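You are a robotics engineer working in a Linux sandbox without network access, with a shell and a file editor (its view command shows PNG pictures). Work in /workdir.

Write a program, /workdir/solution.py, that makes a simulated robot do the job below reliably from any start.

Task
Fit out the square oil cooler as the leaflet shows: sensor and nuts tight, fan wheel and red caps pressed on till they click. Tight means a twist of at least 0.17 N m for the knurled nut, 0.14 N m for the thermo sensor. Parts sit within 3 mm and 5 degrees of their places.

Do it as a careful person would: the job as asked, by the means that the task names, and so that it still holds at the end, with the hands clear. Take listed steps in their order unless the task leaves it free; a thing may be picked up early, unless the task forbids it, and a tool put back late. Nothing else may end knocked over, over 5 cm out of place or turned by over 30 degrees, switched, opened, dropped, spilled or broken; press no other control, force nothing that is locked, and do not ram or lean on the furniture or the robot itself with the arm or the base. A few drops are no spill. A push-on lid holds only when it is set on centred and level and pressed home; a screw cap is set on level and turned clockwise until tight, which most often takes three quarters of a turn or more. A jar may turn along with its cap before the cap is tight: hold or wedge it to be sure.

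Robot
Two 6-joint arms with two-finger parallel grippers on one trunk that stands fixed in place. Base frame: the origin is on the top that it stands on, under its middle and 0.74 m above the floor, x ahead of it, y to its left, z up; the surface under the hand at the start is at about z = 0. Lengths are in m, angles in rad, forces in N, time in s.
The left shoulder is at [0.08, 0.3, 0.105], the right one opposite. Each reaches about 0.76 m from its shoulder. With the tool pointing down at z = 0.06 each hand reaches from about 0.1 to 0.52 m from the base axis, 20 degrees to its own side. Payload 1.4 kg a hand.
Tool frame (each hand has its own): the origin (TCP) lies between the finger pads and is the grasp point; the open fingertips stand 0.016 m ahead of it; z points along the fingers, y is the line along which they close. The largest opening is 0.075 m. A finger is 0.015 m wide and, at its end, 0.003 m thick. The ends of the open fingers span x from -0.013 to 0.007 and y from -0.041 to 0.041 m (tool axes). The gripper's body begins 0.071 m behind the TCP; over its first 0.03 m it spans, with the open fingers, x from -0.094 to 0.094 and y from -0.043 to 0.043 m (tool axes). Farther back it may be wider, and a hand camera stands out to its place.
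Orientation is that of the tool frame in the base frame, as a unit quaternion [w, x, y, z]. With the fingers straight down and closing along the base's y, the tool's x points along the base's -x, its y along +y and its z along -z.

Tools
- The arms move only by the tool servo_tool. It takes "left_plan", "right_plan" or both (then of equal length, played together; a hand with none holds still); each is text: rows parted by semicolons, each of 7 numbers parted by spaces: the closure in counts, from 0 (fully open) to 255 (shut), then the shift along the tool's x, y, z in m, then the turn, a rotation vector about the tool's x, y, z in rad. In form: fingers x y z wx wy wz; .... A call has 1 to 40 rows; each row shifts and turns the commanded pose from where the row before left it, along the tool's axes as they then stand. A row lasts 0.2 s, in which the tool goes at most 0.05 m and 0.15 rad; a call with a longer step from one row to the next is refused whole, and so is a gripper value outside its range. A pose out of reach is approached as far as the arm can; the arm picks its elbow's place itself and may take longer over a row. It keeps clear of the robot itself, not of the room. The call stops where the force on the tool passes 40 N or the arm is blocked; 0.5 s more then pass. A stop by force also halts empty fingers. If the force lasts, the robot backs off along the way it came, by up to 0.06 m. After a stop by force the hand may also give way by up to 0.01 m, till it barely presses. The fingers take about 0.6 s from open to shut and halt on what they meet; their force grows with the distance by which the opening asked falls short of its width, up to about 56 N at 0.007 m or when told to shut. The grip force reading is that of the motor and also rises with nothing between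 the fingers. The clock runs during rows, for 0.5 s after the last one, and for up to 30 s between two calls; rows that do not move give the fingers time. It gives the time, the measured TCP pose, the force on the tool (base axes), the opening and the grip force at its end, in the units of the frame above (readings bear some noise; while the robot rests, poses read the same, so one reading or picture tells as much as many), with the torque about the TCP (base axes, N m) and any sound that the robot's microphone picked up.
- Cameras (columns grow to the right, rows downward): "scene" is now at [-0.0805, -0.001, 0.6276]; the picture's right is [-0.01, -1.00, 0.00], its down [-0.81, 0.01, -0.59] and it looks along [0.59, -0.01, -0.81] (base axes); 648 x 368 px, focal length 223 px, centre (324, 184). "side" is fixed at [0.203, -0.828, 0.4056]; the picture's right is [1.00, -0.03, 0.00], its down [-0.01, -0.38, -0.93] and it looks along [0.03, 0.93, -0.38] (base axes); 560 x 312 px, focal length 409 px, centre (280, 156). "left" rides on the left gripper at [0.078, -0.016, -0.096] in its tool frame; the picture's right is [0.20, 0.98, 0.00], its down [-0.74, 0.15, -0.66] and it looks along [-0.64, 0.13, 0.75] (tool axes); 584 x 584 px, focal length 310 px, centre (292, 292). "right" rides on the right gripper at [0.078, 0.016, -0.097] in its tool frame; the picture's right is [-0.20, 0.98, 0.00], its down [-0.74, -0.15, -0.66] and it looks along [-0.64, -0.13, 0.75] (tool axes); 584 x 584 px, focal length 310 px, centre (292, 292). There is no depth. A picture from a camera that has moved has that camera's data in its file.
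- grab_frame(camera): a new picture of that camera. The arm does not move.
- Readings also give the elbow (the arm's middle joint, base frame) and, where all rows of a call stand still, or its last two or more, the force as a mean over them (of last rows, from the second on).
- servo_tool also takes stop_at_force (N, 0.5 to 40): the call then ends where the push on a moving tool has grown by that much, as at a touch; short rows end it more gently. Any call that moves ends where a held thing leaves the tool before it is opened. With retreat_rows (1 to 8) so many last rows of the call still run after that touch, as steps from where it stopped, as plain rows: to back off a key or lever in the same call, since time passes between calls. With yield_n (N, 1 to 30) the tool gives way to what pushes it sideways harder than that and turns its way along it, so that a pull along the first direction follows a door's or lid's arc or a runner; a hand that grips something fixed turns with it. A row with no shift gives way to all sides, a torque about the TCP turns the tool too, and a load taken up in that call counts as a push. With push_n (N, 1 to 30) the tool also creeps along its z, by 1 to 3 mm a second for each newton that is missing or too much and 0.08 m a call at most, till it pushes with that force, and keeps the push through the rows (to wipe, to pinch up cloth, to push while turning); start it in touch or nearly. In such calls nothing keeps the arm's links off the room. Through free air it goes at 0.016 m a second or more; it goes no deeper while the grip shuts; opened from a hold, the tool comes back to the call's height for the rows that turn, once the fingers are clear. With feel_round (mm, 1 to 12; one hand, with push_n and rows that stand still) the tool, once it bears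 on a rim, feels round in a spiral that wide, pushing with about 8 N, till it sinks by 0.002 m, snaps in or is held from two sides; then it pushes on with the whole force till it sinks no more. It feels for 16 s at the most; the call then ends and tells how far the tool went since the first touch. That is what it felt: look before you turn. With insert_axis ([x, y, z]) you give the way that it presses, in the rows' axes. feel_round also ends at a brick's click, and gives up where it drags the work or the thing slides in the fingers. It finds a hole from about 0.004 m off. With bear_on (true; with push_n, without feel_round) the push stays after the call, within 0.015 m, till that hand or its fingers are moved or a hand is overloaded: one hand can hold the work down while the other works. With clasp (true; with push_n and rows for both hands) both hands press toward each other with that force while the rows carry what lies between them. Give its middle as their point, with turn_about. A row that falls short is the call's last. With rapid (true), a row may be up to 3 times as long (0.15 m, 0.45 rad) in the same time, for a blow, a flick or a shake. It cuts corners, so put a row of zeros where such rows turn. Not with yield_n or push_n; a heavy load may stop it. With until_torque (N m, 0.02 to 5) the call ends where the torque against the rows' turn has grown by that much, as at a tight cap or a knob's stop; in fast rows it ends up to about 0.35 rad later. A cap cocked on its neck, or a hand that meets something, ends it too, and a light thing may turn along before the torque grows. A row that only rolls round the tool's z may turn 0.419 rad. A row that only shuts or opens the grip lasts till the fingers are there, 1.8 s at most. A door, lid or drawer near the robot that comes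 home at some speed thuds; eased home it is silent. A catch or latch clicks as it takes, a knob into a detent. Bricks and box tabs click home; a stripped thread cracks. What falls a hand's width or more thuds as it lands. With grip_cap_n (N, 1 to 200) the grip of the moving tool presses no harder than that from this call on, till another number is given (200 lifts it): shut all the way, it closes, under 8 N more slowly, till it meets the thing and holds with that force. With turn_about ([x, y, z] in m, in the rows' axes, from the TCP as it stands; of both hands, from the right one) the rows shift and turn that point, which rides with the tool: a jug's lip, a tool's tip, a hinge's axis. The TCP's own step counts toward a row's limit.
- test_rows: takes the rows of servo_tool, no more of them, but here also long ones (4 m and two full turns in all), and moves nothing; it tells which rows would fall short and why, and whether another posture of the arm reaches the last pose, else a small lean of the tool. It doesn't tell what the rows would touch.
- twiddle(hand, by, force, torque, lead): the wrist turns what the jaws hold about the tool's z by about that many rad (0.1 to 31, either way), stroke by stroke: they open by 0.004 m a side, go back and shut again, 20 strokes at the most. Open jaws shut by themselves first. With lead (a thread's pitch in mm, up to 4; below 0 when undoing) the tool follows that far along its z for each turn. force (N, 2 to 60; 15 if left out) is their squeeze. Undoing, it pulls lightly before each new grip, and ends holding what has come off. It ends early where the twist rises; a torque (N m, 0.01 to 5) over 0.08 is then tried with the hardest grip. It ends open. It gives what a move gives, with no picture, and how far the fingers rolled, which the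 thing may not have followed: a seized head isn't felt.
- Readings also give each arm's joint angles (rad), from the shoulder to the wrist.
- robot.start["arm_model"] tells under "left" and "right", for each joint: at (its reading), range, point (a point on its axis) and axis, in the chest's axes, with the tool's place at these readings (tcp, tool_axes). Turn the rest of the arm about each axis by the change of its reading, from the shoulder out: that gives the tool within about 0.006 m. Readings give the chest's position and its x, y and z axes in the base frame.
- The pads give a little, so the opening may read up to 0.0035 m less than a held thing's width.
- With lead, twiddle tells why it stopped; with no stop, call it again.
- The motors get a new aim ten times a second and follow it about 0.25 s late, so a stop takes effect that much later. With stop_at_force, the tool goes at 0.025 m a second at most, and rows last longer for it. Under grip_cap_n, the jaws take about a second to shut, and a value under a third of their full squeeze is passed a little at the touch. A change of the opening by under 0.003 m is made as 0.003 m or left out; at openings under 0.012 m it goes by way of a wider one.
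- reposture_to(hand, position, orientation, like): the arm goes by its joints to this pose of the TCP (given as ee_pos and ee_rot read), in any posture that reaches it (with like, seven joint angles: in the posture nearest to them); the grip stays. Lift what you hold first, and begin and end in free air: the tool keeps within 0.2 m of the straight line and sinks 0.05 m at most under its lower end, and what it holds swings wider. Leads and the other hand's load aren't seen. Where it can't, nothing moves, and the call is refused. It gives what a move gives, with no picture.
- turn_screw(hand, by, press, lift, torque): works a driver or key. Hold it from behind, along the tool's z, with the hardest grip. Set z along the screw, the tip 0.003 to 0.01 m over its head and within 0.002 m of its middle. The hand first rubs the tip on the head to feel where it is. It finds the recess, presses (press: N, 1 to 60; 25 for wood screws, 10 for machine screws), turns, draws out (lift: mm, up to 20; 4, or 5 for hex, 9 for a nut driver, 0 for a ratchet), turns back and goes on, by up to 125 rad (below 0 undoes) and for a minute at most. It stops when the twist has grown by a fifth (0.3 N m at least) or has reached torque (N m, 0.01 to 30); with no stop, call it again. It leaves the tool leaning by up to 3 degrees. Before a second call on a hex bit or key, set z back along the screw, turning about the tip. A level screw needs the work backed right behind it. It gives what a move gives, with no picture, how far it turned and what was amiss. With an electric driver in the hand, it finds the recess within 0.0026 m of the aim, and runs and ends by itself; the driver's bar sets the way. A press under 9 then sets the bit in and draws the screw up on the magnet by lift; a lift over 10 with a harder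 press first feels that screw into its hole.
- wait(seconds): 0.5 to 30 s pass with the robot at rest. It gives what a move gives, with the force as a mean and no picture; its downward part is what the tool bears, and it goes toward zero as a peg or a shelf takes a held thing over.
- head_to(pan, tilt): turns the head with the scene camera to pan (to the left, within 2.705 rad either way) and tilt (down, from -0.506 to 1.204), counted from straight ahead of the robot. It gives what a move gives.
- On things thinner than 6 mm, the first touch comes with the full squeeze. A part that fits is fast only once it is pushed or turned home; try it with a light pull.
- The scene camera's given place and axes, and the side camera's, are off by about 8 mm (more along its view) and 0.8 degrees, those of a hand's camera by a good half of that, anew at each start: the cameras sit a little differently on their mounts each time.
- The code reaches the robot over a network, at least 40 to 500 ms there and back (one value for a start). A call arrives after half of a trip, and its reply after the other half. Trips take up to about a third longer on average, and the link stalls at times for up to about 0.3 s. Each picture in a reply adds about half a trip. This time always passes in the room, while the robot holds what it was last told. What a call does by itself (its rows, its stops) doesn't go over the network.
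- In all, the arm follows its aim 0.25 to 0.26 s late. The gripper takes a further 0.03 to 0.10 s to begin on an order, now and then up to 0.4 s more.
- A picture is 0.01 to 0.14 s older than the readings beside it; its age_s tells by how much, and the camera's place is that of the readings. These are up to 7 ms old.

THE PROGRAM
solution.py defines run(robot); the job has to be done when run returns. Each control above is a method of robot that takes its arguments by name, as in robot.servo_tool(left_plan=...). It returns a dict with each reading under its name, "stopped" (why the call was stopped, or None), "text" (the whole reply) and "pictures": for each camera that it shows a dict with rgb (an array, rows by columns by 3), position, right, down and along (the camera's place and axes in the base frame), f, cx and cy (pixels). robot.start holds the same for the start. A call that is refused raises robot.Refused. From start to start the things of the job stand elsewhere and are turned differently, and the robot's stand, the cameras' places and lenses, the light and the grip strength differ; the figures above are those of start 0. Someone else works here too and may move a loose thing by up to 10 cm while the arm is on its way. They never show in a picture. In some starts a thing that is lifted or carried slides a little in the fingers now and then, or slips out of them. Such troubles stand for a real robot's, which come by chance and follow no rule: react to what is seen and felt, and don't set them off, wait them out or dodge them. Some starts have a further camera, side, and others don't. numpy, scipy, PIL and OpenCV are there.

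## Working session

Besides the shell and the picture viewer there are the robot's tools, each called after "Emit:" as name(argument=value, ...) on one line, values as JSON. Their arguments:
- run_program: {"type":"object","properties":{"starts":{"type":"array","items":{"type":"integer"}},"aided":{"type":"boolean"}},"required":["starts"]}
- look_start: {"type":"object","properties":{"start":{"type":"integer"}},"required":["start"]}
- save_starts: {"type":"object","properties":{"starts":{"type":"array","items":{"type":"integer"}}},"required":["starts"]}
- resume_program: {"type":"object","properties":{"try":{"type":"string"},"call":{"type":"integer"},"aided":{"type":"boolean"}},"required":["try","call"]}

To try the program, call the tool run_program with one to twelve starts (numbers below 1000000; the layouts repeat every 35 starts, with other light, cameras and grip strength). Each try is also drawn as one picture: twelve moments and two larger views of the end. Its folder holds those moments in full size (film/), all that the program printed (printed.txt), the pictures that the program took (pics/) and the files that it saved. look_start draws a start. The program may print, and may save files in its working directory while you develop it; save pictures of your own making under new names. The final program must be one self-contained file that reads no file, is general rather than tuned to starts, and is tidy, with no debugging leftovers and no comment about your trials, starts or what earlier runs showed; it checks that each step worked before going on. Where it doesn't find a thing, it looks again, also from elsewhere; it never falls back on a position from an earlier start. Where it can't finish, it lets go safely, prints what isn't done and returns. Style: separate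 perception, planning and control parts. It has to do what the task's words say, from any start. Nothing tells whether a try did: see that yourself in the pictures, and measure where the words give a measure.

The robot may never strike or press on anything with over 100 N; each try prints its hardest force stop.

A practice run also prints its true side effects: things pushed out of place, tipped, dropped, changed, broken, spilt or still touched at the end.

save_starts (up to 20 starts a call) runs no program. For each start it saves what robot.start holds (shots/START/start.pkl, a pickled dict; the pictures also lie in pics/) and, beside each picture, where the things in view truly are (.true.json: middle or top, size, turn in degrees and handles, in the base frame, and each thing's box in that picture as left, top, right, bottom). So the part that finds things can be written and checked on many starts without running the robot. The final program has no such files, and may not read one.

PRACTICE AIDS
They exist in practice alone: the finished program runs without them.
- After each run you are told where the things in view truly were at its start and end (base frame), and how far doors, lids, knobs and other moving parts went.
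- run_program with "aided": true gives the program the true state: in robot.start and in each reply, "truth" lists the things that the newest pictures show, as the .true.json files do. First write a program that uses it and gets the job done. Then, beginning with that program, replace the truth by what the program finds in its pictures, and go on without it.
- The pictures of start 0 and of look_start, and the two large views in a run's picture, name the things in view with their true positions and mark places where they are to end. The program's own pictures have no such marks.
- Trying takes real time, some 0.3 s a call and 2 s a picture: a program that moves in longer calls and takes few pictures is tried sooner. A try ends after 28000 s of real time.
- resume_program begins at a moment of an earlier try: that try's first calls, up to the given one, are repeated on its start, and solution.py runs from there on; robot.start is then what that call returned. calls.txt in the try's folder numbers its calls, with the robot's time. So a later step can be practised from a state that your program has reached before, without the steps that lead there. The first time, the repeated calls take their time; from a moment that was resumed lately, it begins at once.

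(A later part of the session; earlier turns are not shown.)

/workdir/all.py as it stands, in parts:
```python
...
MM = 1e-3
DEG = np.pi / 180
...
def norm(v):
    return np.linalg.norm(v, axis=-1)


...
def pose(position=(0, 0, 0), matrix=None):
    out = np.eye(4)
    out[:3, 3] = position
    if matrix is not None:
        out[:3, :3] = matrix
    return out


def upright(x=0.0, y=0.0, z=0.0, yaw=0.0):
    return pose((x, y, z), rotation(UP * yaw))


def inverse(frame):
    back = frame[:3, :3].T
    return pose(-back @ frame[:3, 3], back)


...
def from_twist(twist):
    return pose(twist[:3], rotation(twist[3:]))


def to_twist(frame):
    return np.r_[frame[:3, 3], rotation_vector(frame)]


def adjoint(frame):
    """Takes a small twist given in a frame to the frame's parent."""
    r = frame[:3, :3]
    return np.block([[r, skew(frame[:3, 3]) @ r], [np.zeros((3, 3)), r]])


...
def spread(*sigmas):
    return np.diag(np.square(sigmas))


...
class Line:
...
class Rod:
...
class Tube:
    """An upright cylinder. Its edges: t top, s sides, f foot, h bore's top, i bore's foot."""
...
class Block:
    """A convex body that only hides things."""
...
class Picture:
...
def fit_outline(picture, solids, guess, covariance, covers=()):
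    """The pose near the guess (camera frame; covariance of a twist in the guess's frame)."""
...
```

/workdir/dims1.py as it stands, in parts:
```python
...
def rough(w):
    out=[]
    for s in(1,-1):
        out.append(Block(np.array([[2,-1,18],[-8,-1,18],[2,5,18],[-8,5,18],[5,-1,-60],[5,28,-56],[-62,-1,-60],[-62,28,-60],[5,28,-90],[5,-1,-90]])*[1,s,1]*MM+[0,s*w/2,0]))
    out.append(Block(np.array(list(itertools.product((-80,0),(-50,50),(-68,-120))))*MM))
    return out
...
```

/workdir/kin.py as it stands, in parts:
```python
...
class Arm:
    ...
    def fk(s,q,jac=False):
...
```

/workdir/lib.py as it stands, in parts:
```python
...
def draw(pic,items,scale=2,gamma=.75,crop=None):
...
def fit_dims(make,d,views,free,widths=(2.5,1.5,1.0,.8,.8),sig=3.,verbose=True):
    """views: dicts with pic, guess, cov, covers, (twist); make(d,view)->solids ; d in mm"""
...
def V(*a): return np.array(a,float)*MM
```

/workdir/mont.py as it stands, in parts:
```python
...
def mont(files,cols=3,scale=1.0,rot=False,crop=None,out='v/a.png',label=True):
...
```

View /workdir/v/a.png

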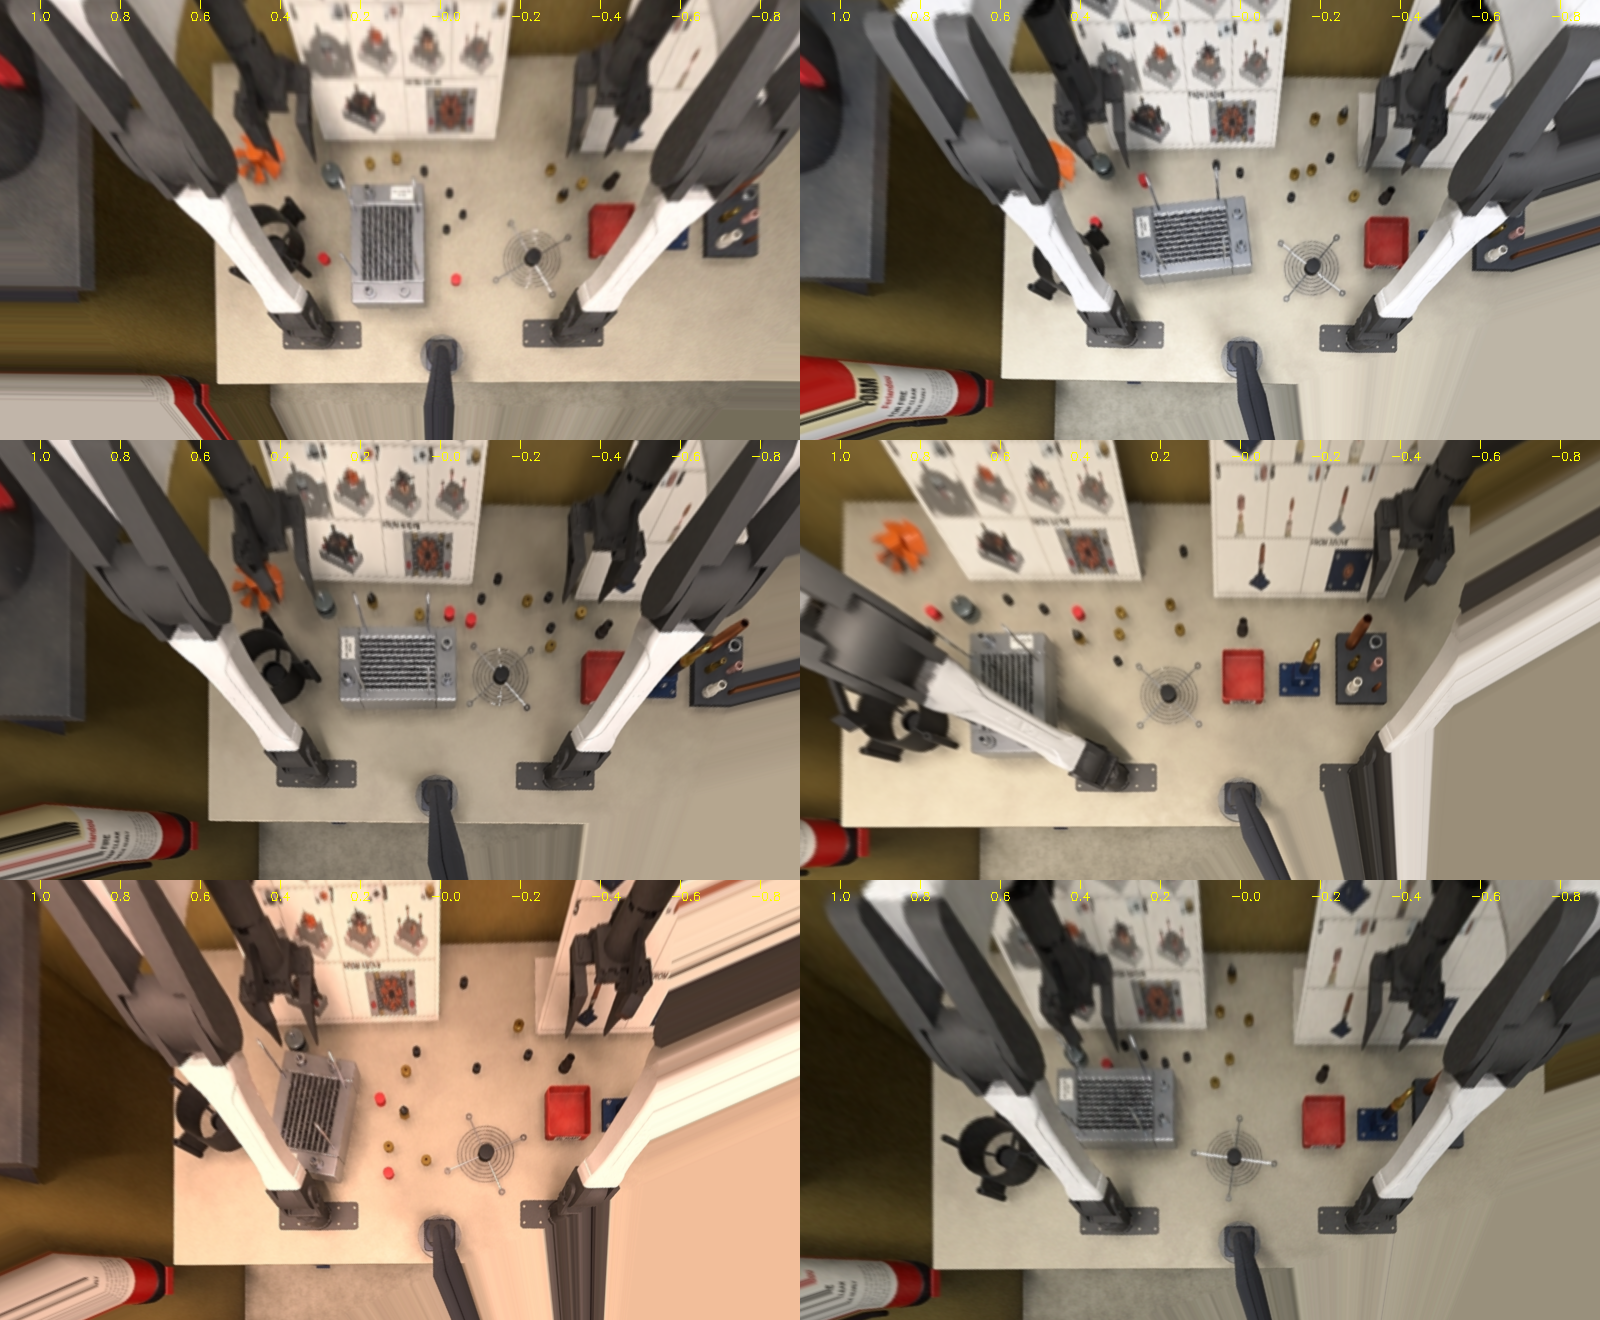

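```bash
cd /workdir && cat > fing0.py <<'E'
from lib import *
MOUNT=from_twist(np.array([78.23,-16.3,-96.9,-599.7,-487.5,1303.3])*MM)
C=MOUNT@from_twist(np.r_[V(-.9,-1.3,-3.9),np.array([.03,.41,0])*DEG])
def ray(u,v): return C[:3,:3]@[((u+.5)/1.5-292)/310.3,((v+.5)/1.5+184-292)/310.3,1]
def tri(a,b,s):
    o1=C[:3,3]-[0,s*.0751/2,0];o2=C[:3,3]-[0,s*.0281/2,0];r1=ray(*a);r2=ray(*b)
    t=np.linalg.lstsq(np.c_[r1,-r2],o2-o1)[0];return (o1+r1*t[0]+o2+r2*t[1])/2/MM
def plane(a,s,w=.0751):
    o=C[:3,3]-[0,s*w/2,0];r=ray(*a);return (o-r*o[1]/r[1])/MM
for a,b,s in[((307,86),(388,99),-1),((258,143),(358,158),-1),((72,285),(222,300),-1),((45,325),(207,342),-1),((183,340),(331,354),-1),((565,131),(492,117),1),((728,333),(629,333),1),((652,347),(538,335),1),((465,383),(320,369),1),((762,400),(648,390),1),((783,440),(662,430),1)]: print(tri(a,b,s))
for a,s in[((311,90),-1),((309,120),-1),((303,180),-1),((246,420),-1),((205,295),-1),((560,133),1),((549,150),1),((541,230),1),((533,385),1),((600,220),1)]: print(a,plane(a,s))
for h in('left','right'):
    M=[]
    for s in range(40):
        d=pickle.load(open(f'shots/{s}/start.pkl','rb'));q=d[h+'_ee_rot']
        M.append(to_twist(inverse(pose(d[h+'_ee_pos'],Rotation.from_quat(q[1:]+q[:1]).as_matrix()))@Picture(d['pictures'][h]).read_pose))
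    print(h,np.mean(M,0)*1000,np.std(M,0)*1000)
from kin import Arm
for h in('left','right'):
    A=[]
    for s in range(40):
        d=pickle.load(open(f'shots/{s}/start.pkl','rb'));d['chest position']=[0,0,.105];a=Arm(d,h);p,R,_,ax,P=a.fk(np.array([0,0,np.pi/2,0,np.pi/2,0]),True);A.append(np.r_[p,P.ravel(),a.rng.ravel()])
    print(np.mean(A,0)*1000,np.std(A,0).max()*1000)
print([(s,d['left_ee_pos'],d['right_ee_pos']) for s in range(35) for d in[pickle.load(open(f'shots/{s}/start.pkl','rb'))] if abs(d['left_ee_pos'][2]-.12)>.02 or abs(d['right_ee_pos'][2]-.12)>.02])
E
python3 fing0.py
```

```text
[ 3.8  -1.63 16.99]
[  5.67  -6.96 -13.09]
[  5.33 -25.05 -54.35]
[  5.56 -24.81 -61.78]
[  4.01  -5.38 -61.21]
[ 4.8   1.78 15.41]
[  2.52  25.56 -48.95]
[  5.17   3.89 -54.4 ]
[  6.69 -34.72 -65.16]
[  4.81  23.59 -62.68]
[  5.09  23.45 -69.51]
(311, 90) [ 4.33  0.   14.27]
(309, 120) [-5.4   0.   12.97]
(303, 180) [-24.15   0.     6.65]
(246, 420) [-45.04   0.   -55.29]
(205, 295) [ 19.65   0.   -62.18]
(560, 133) [ 4.36  0.   14.17]
(549, 150) [-4.04  0.   15.95]
(541, 230) [-20.91   0.    -3.35]
(533, 385) [-45.81   0.   -40.42]
(600, 220) [  8.41   0.   -24.88]
left [  78.3   -16.34  -96.81 -599.34 -488.21 1303.71] [0.34 0.3  0.26 1.35 1.15 1.09]
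right [  78.28   16.38  -96.69 -515.02 -632.28 1689.83] [0.34 0.33 0.18 1.52 1.6  1.04]
[  565.28   299.99   385.03    60.     300.      64.1     80.     299.97   105.      79.98   299.98   369.03   324.99   299.97   429.03   398.99   300.     468.54   434.29   300.     429.02
 -2583.09  3019.42 -1535.89  2059.49    34.91  3054.33 -1535.89  1535.89    34.91  3106.69 -2059.49  2059.49] 0.06177716929027584
[  565.27  -299.99   385.04    60.    -300.      64.1     80.    -299.96   105.      79.98  -299.98   369.03   324.98  -299.98   429.03   398.98  -300.     468.53   434.28  -300.     429.04
 -2583.09  3019.42 -1535.89  2059.49    34.91  3054.33 -1535.89  1535.89    34.91  3106.69 -2059.49  2059.49] 0.06276297803945385
[]
```

```bash
cd /workdir && cat > fing1.py <<'E'
from lib import *
MOUNT=dict(left=from_twist(V(78.3,-16.35,-96.8,-599.4,-488.1,1303.7)),right=from_twist(V(78.3,16.35,-96.8,-515.0,-632.3,1689.8)))
def make(d,v):
    chain=[(d['x0'],d['y0'],-50),(d['x1'],d['y1'],-32),(d['x2'],d['y2'],-13),(d['x2b'],d['y2b'],0),(d['x3'],d['y3'],16),(d['x3'],0,16),(d['x4'],0,15),(d['x5'],0,2),(d['x6'],0,-12),(d['x7'],0,-36)]
    S=[]
    for s in(1,-1):
        c=np.array(chain)*MM*[1,s,1]+[0,s*v['w']/2,0];c=c[::s]
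        S+=[Line(a,b,-1,2.5*MM) for a,b in zip(c,c[1:])]
    return S
d=dict(x0=5,y0=23.5,x1=5,y1=15.5,x2=5,y2=7,x2b=4.5,y2b=4.7,x3=4,y3=2,x4=-4,x5=-16,x6=-27,x7=-43)
views=[]
for s in range(40):
    st=pickle.load(open(f'shots/{s}/start.pkl','rb'))
    for h in MOUNT:
        g=inverse(MOUNT[h]);A=adjoint(MOUNT[h])
        v=dict(pic=Picture(st['pictures'][h]),guess=g,cov=A@spread(*[.003]*3,*[.3*DEG]*3)@A.T,covers=[],w=st[h+'_width'],s=s,h=h)
        f=v['fit']=fit_outline(v['pic'],make(d,v),g,v['cov']);v['twist']=to_twist(inverse(g)@f.frame);views.append(v)
d=fit_dims(make,d,views,list(d),(2.5,2,1.5,1,.8,.8,.7),verbose=False)
E=np.array([to_twist(inverse(MOUNT[v['h']])@inverse(v['fit'].frame))/np.repeat([MM,DEG],3) for v in views])
print(E[::2].mean(0),E[1::2].mean(0),E.std(0));print(E[[2,12,20]]);print(np.sort([v['fit'].support for v in views])[[0,1,2,3,10,40,70]])
mont([draw(v['pic'],[(make(d,v),v['fit'].frame)],2)[400:860,60:1100] for v in views[12:14]],2,.8)
E
python3 fing1.py
```

```text
x0=10.95, y0=18.48, x1=10.28, y1=11.67, x2=8.39, y2=5.95, x2b=8.16, y2b=4.00, x3=5.88, y3=2.86, x4=-5.22, x5=-16.65, x6=-25.99, x7=-41.89
[0.33 0.11 0.33 0.08 0.32 0.05 0.33 0.04 0.32 0.02 0.33 0.32 0.32 0.32]
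0:0.91/-0.0 1:0.94/0.0 2:0.94/-0.0 3:0.88/0.0 4:0.70/0.0 5:0.92/-0.1 6:0.93/-0.0 7:0.91/-0.1 8:0.80/0.1 9:0.80/0.1 10:0.89/-0.1 11:0.91/-0.1 12:0.89/-0.1 13:0.69/0.0 14:0.87/-0.0 15:0.94/-0.1 16:0.85/0.0 17:0.87/0.0
[ 1.03 -0.23  0.49  0.11 -0.48 -0.44] [-1.76 -0.72  2.22  0.11  0.48  0.37] [2.93 2.17 5.01 0.33 0.53 0.47]
[[-0.55 -1.59 -0.95  0.5  -0.41 -0.68]
 [ 1.05 -1.47 -3.55  0.31 -0.2  -0.4 ]
 [ 1.42 -0.86  0.29  0.09 -0.44 -0.68]]
[0.44 0.78 0.81 0.82 0.84 0.89 0.91]
```

View /workdir/v/a.png

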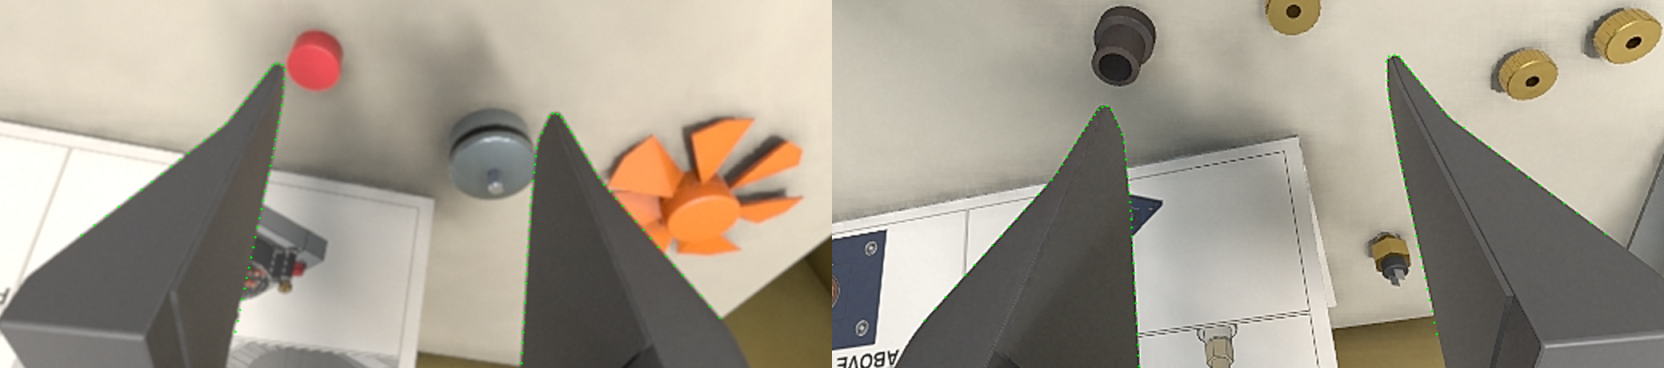

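```bash
cd /workdir && sed -i "s/(d\['x3'\],0,16),(d\['x4'\],0,15),(d\['x5'\],0,2),(d\['x6'\],0,-12),(d\['x7'\],0,-36)/(d['x3'],d['y4'],16),(d['x4'],d['y4'],15),(d['x5'],d['y5'],2),(d['x6'],d['y6'],-12),(d['x7'],d['y7'],-36)/; s/x7=-43)/x7=-43,y4=0,y5=0,y6=0,y7=0)/; s/\*\[.3\*DEG\]/*[.2*DEG]/" fing1.py && python3 fing1.py
cat > src/c_models.py <<'E'
# ======================================================================================
# Perception: models of the things (sizes in mm, origins in the middle of their feet)
# ======================================================================================

def mm(*values):
    return np.array(values, float) * MM


def tube(radius, low, high, bore=0.0, at=(0, 0), gap=2.0, **edges):
    return Tube(*mm(*at, radius, low, high, bore), edges, gap * MM)


def chain(points, shade=0, gap=4.0, closed=False):
    points = mm(*points, *points[:closed])
    return [Line(a, b, shade, gap * MM) for a, b in zip(points, points[1:])]


def box_corners(x, y, z):
    return mm(*itertools.product(x, y, z))


CORNERS = [(72, 72), (-72, 72), (-72, -72), (72, -72)]
PORTS = [(114, -40), (-114, -40)]
SENSOR_BOSS = (114, 40)


def cooler_solids():
    out = [Rod(mm(-84, y, 43.7), mm(84, y, 43.7), 1.5 * MM, 1, 7 * MM) for y in np.linspace(-60, 60, 10)]
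    out += [tube(2.85, 45, 136, at=corner, gap=3, s=0) for corner in CORNERS]
    for port in PORTS:
        out += [tube(8.75, 51.7, 64, 6.15, port, t=0, h=-1, s=0), tube(15, 46, 51.7, 0, port, t=0, f=0)]
    out.append(tube(12.7, 46, 55.4, 7.25, SENSOR_BOSS, t=0, h=-1, f=0))
    for side in (1, -1):
        out += chain([(side * 136.7, -80, 44.8), (side * 136.7, 80, 44.8)])
        out += chain([(86, side * 84.4, 44.9), (-86, side * 84.4, 44.9)])
        out += chain([(side * 87.8, -side * 60, 45.5), (side * 87.8, side * 60, 45.5)], -1, 2)
        for end in (1, -1):
            out += chain([(end * 94, side * 83.6, 44.8), (end * 132, side * 83.6, 44.8)])
    label = [(-129.2, 9.8, 46), (-98.9, 9.8, 46), (-98.9, 60.1, 46), (-129.2, 60.1, 46)]
    return out + chain(label, 0, 3, True) + [Block(box_corners((-136, 136), (-83, 83), (0, 41)))]


E
cat > dims4.py <<'E'
from lib import *
from dims1 import rough
def shroud(d,v=None):
    S=[tube(d['R'],0,60,d['Ri'],gap=4,t=0,h=0,f=-1,i=1,s=-1),tube(d['c'],0,d['cz'],d['ci'],t=0,h=0,f=-1),tube(d['ci'],0,5)]
    for c in CORNERS:
        S.append(tube(d['b'],d['b0'],d['b1'],d['bi'],c,t=0,h=-1,s=-1,f=-1))
        u=np.array(c)/norm(np.array(c));n=np.array([-u[1],u[0]])
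        S.append(Block([mm(*(u*r+n*t),z) for r in(69,93) for t in(-2,2) for z in(0,60)]))
        S.append(Rod(mm(*u*30,d['sz']),mm(*u*64,d['sz']),d['sr']*MM,-1,3*MM))
    return S
views=[]
for run in('004_start0','005_start1','005_start6','005_start10'):
    for l in pickle.load(open(f'runs/{run}/log.pkl','rb')):
        if l['kind']=='pic' and l['tag']=='shroud':
            t=[t for t in l['truth'] if 'shroud' in t['name']][0];W=upright(*t['centre'][:2],0,t['yaw']*DEG)
            p=Picture(l['pic']);g=inverse(p.read_pose)@W;A=adjoint(inverse(g))
            views.append(dict(pic=p,guess=g,cov=A@spread(*[.006]*3,*[2.5*DEG]*3)@A.T,covers=[(rough(l['w']),inverse(p.read_pose)@pose(*l['pose']))]))
d=dict(R=70,Ri=66,c=28,ci=25,cz=16,b=8.5,b0=0,b1=60,bi=4,sz=2,sr=4)
for it in range(2):
    for v in views:
        v['fit']=fit_outline(v['pic'],shroud(d),v['guess'],v['cov'],v['covers']);v['twist']=to_twist(inverse(v['guess'])@v['fit'].frame)
    print(np.array([v['fit'].support for v in views]))
    d=fit_dims(shroud,d,views,list(d),(4,3,2,1.5,1,.8),verbose=False)
mont([draw(v['pic'],[(shroud(d),v['fit'].frame,v['covers'])],1.6,.5)[:640] for v in views[1::3][:2]],2)
E
python3 dims4.py
```

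```text
x0=5.39, y0=24.21, x1=5.64, y1=16.47, x2=5.63, y2=8.47, x2b=5.51, y2b=6.12, x3=4.87, y3=3.79, x4=-6.32, x5=-18.06, x6=-30.57, x7=-52.37, y4=0.77, y5=0.78, y6=1.57, y7=3.05
[0.39 0.18 0.38 0.16 0.37 0.13 0.37 0.13 0.36 0.1  0.38 0.41 0.41 0.45 0.09 0.1  0.11 0.12]
0:0.89/-0.0 1:0.96/-0.0 2:0.94/0.1 3:0.94/-0.0 4:0.85/0.0 5:0.93/0.0 6:0.95/0.0 7:0.94/-0.0 8:0.91/-0.0 9:0.93/0.0 10:0.93/-0.0 11:0.94/-0.0 12:0.91/-0.0 13:0.84/0.0 14:0.92/-0.1 15:0.95/0.0 16:0.86/-0.0 17:0.87/0.0
[-0.42  0.42 -1.38 -0.01 -0.02 -0.05] [-0.4   0.    0.39  0.02  0.05  0.01] [2.88 2.47 5.14 0.25 0.16 0.22]
[[-2.18 -1.23 -2.78  0.26  0.09 -0.28]
 [-0.21 -1.17 -5.57  0.05  0.17 -0.01]
 [ 0.13 -0.21 -1.62 -0.04 -0.04 -0.3 ]]
[0.5  0.85 0.86 0.87 0.88 0.93 0.96]
[0.57 0.54 0.56 0.52 0.52 0.55 0.5  0.48 0.53 0.51 0.54 0.46 0.44 0.55 0.57 0.57 0.54 0.5 ]
R=69.89, Ri=66.93, c=27.87, ci=25.33, cz=14.19, b=8.74, b0=0.61, b1=59.71, bi=3.61, sz=3.21, sr=4.32
[0.02 0.02 0.02 0.03 0.08 0.01 0.1  0.05 0.02 0.07 0.01]
0:0.73/0.1 1:0.44/0.2 2:0.61/-0.1 3:0.59/-0.1 4:0.41/-0.1 5:0.53/-0.1 6:0.55/-0.2 7:0.46/-0.0 8:0.66/0.0 9:0.74/0.0 10:0.81/0.0 11:0.94/-0.0 12:0.83/0.1 13:0.78/-0.0 14:0.78/0.0 15:0.79/-0.1 16:0.69/0.0 17:0.75/0.0 18:0.91/0.1 19:0.81/0.2 20:0.80/-0.0 21:0.77/0.1 22:0.82/-0.0 23:0.70/0.1 24:0.78/0.1 25:0.85/0.2 26:0.94/0.1 27:0.82/0.1 28:0.82/0.1 29:0.84/0.0 30:0.75/0.1 31:0.84/0.1 32:0.93/0.0 33:0.95/0.0 34:0.90/0.1 35:0.80/-0.0 36:0.87/-0.0
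[0.72 0.71 0.69 0.67 0.67 0.68 0.62 0.59 0.66 0.64 0.68 0.58 0.52 0.7  0.71 0.75 0.68 0.61]
R=69.89, Ri=66.93, c=27.85, ci=25.29, cz=13.98, b=8.74, b0=0.62, b1=59.71, bi=3.61, sz=3.22, sr=4.32
[0.02 0.02 0.02 0.03 0.08 0.01 0.1  0.05 0.02 0.07 0.01]
0:0.73/0.1 1:0.44/0.2 2:0.61/-0.1 3:0.59/-0.1 4:0.38/-0.1 5:0.57/-0.0 6:0.49/-0.2 7:0.50/0.0 8:0.66/-0.0 9:0.74/0.1 10:0.81/0.0 11:0.94/-0.0 12:0.83/0.1 13:0.78/-0.0 14:0.78/0.0 15:0.78/-0.1 16:0.69/0.0 17:0.75/0.0 18:0.91/0.1 19:0.81/0.2 20:0.80/-0.0 21:0.76/0.0 22:0.82/-0.0 23:0.70/0.1 24:0.78/0.1 25:0.85/0.2 26:0.94/0.1 27:0.82/0.1 28:0.82/0.0 29:0.84/0.0 30:0.75/0.1 31:0.85/0.1 32:0.93/0.0 33:0.95/0.0 34:0.90/0.1 35:0.80/-0.0 36:0.87/-0.0
```

View /workdir/v/a.png

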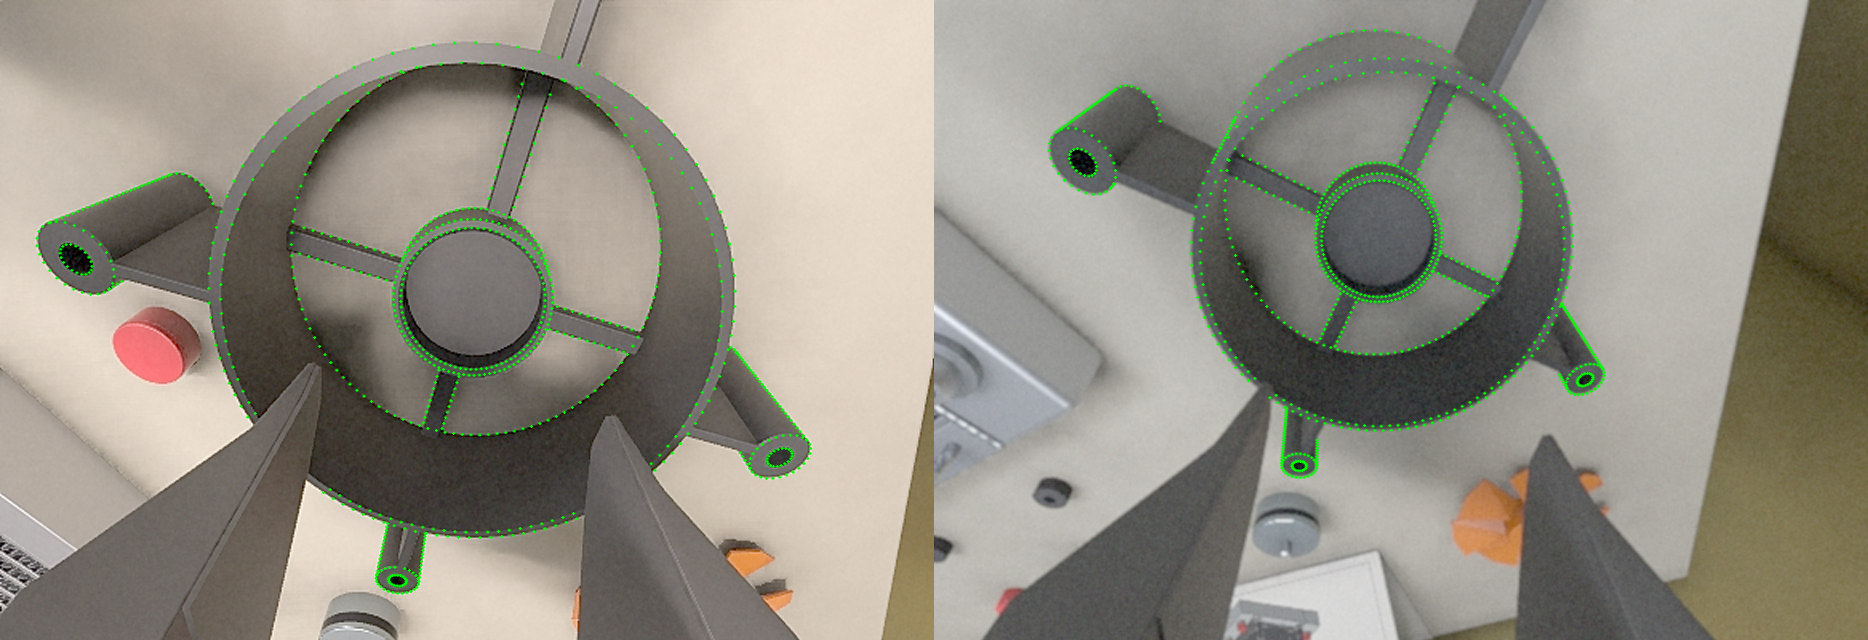

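```bash
cd /workdir
cat > room1.py <<'E'
from lib import *
def room(d,v=None):
    S=chain([(d['x0'],-900,0),(d['x0'],0,0),(d['x1'],0,0),(d['x1'],-250,0)],-1,15)
    for k in'ab':
        x,y0,y1,xt,zt=[d[k+n] for n in('x','y0','y1','xt','zt')]
        S+=chain([(x,y0,3),(x,y1,3),(xt,y1,zt),(xt,y0,zt)],1,15,True)
        S.append(Block(mm(*[(a+2,b,c) for b in(y0,y1) for a,c in((x,0),(xt,zt-2),(xt,0))])))
    S+=chain([(d['sx1'],d['sy'],d['sz']),(d['sx0'],d['sy'],d['sz']),(d['sx0'],d['sy']+250,d['sz'])],0,15)
    S+=chain([(d['sx1'],d['sy'],d['sz2']),(d['sx0'],d['sy'],d['sz2'])],0,15)
    S+=chain([(d['t0'],d['u0'],25),(d['t0'],d['u1'],25),(d['t1'],d['u1'],25),(d['t1'],d['u0'],25)],-1,10,True)
    return S
d=dict(x0=-60,x1=740,ax=540,ay0=-270,ay1=-690,axt=680,azt=260,bx=500,by0=-890,by1=-1310,bxt=640,bzt=260,sx0=90,sx1=600,sy=50,sz=195,sz2=175,t0=220,t1=340,u0=-910,u1=-1010)
views=[];YL={0:.55,6:.6,16:.55,26:.95,8:.65,29:.75,35:.55}
for s,y in YL.items():
    p=Picture(pickle.load(open(f'shots/{s}/start.pkl','rb'))['pictures']['scene'])
    g=inverse(p.read_pose)@upright(0,y);A=adjoint(inverse(g))
    views.append(dict(pic=p,guess=g,cov=A@spread(*[.006]*3,*[.6*DEG]*3)@A.T,covers=[]))
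for it in range(3):
    for v in views:
        v['fit']=fit_outline(v['pic'],room(d),v['guess'],v['cov'],v['covers']);v['twist']=to_twist(inverse(v['guess'])@v['fit'].frame)
    d=fit_dims(room,d,views,[k for k in d if k!='sx1'],(5,4,3,2,1.5,1,.8)[it:],sig=30,verbose=False)
    if it==0:
        views=[];ys=[]
        for s in range(40):
            p=Picture(pickle.load(open(f'shots/{s}/start.pkl','rb'))['pictures']['scene']);F=[]
            for y in np.arange(.45,1.05,.1):
                g=inverse(p.read_pose)@upright(0,y);A=adjoint(inverse(g));C=A@spread(*[.006]*3,*[.6*DEG]*3)@A.T
                F.append(fit_outline(p,room(d),g,C+spread(.01,.03,0,0,0,0)))
            f=max(F,key=lambda f:f.support);y=(p.read_pose@f.frame@upright(.3,-.6))[1,3]+.6;ys.append((y,f.support,(p.read_pose@f.frame@upright(.3,-.6))[0,3]-.3))
            g=inverse(p.read_pose)@upright(0,y);A=adjoint(inverse(g));views.append(dict(pic=p,guess=g,cov=A@spread(*[.006]*3,*[.6*DEG]*3)@A.T+spread(0,.01,0,0,0,0),covers=[]))
        print(np.array(ys).T)
print(np.array([v['fit'].support for v in views]))
mont([draw(v['pic'],[(room(d),v['fit'].frame,v['covers'])],1.4,.7) for v in (views[0],views[3],views[9],views[26])],2)
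E
python3 room1.py
```

```text
x0=-58.65, x1=725.58, ax=533.42, ay0=-266.01, ay1=-699.20, axt=739.24, azt=234.69, bx=496.42, by0=-891.51, by1=-1303.92, bxt=636.64, bzt=265.75, sx0=100.22, sy=43.79, sz=202.91, sz2=185.07, t0=230.96, t1=352.27, u0=-902.99, u1=-1009.26
[2.28 3.29 2.87 0.93 1.79 3.75 1.15 2.87 2.27 3.52 3.34 0.97 2.43 2.34 1.55 1.59 2.44 2.62 2.3  2.6 ]
0:0.86/-0.0 1:0.61/0.0 2:0.41/-0.0 3:0.74/-0.0 4:0.16/-0.1 5:0.82/0.0 6:0.25/-0.1 7:0.60/0.1 8:0.21/-0.2 9:0.57/0.1 10:0.51/-0.1 11:0.67/-0.0 12:0.89/0.0 13:0.70/-0.0 14:0.26/0.3 15:0.47/0.0 16:0.83/-0.0 17:0.58/-0.3
[[ 0.56  0.55  0.66  0.76  0.56  0.66  0.6   0.76  0.66  0.76  0.66  0.65  0.66  0.71  0.59  0.66  0.57  0.66  0.56  0.74  0.56  0.55  0.6   0.65  0.56  0.66  0.96  0.73  0.75  0.76  0.76
   0.61  0.61  0.66  0.66  0.57  0.56  0.66  0.75  0.56]
 [ 0.6   0.55  0.7   0.69  0.54  0.62  0.62  0.59  0.68  0.7   0.7   0.65  0.62  0.64  0.48  0.64  0.54  0.63  0.5   0.66  0.51  0.55  0.67  0.63  0.48  0.65  0.66  0.59  0.67  0.66  0.63
   0.6   0.53  0.73  0.63  0.57  0.51  0.69  0.63  0.57]
 [ 0.   -0.01 -0.01  0.   -0.    0.01  0.   -0.02  0.   -0.01  0.01 -0.01 -0.01 -0.05 -0.06 -0.01  0.   -0.01  0.01  0.01  0.   -0.01 -0.   -0.   -0.01 -0.01 -0.01 -0.06  0.   -0.01  0.
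   0.   -0.01 -0.02 -0.    0.    0.01  0.    0.02 -0.01]]
x0=-63.65, x1=730.52, ax=533.56, ay0=-275.54, ay1=-688.47, axt=700.71, azt=256.03, bx=497.79, by0=-904.07, by1=-1322.35, bxt=646.84, bzt=264.87, sx0=97.70, sy=46.37, sz=204.24, sz2=186.18, t0=231.20, t1=352.16, u0=-914.67, u1=-1021.89
[0.98 1.6  1.35 0.5  0.97 1.89 0.66 1.33 1.24 1.87 1.61 0.48 1.09 1.38 0.9  0.93 1.09 1.19 1.26 1.41]
0:0.83/0.0 1:0.63/0.0 2:0.35/0.0 3:0.60/-0.0 4:0.35/0.3 5:0.80/0.0 6:0.19/0.1 7:0.62/-0.1 8:0.21/-0.4 9:0.52/0.1 10:0.66/0.1 11:0.72/0.0 12:0.90/0.0 13:0.77/0.0 14:0.37/0.3 15:0.66/-0.0 16:0.83/0.0 17:0.63/-0.1
x0=-63.80, x1=730.92, ax=533.31, ay0=-277.68, ay1=-687.68, axt=680.68, azt=264.93, bx=496.72, by0=-904.38, by1=-1322.08, bxt=645.01, bzt=264.73, sx0=97.25, sy=44.70, sz=205.37, sz2=187.35, t0=230.99, t1=351.42, u0=-915.02, u1=-1022.04
[0.98 1.6  1.35 0.5  0.96 1.83 0.65 1.32 1.24 1.87 1.6  0.48 1.09 1.37 0.89 0.92 1.09 1.19 1.26 1.41]
0:0.83/0.0 1:0.63/0.0 2:0.35/-0.0 3:0.60/-0.0 4:0.42/0.0 5:0.76/-0.0 6:0.19/0.1 7:0.62/-0.0 8:0.22/-0.3 9:0.53/0.0 10:0.67/-0.0 11:0.72/0.0 12:0.90/0.0 13:0.77/0.0 14:0.40/0.2 15:0.66/0.0 16:0.84/0.0 17:0.63/-0.0
[0.55 0.57 0.74 0.76 0.6  0.68 0.65 0.66 0.69 0.69 0.72 0.72 0.66 0.73 0.45 0.63 0.55 0.72 0.45 0.73 0.45 0.51 0.66 0.61 0.57 0.69 0.65 0.74 0.69 0.69 0.62 0.59 0.56 0.71 0.7  0.54 0.55
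 0.71 0.7  0.62]
```

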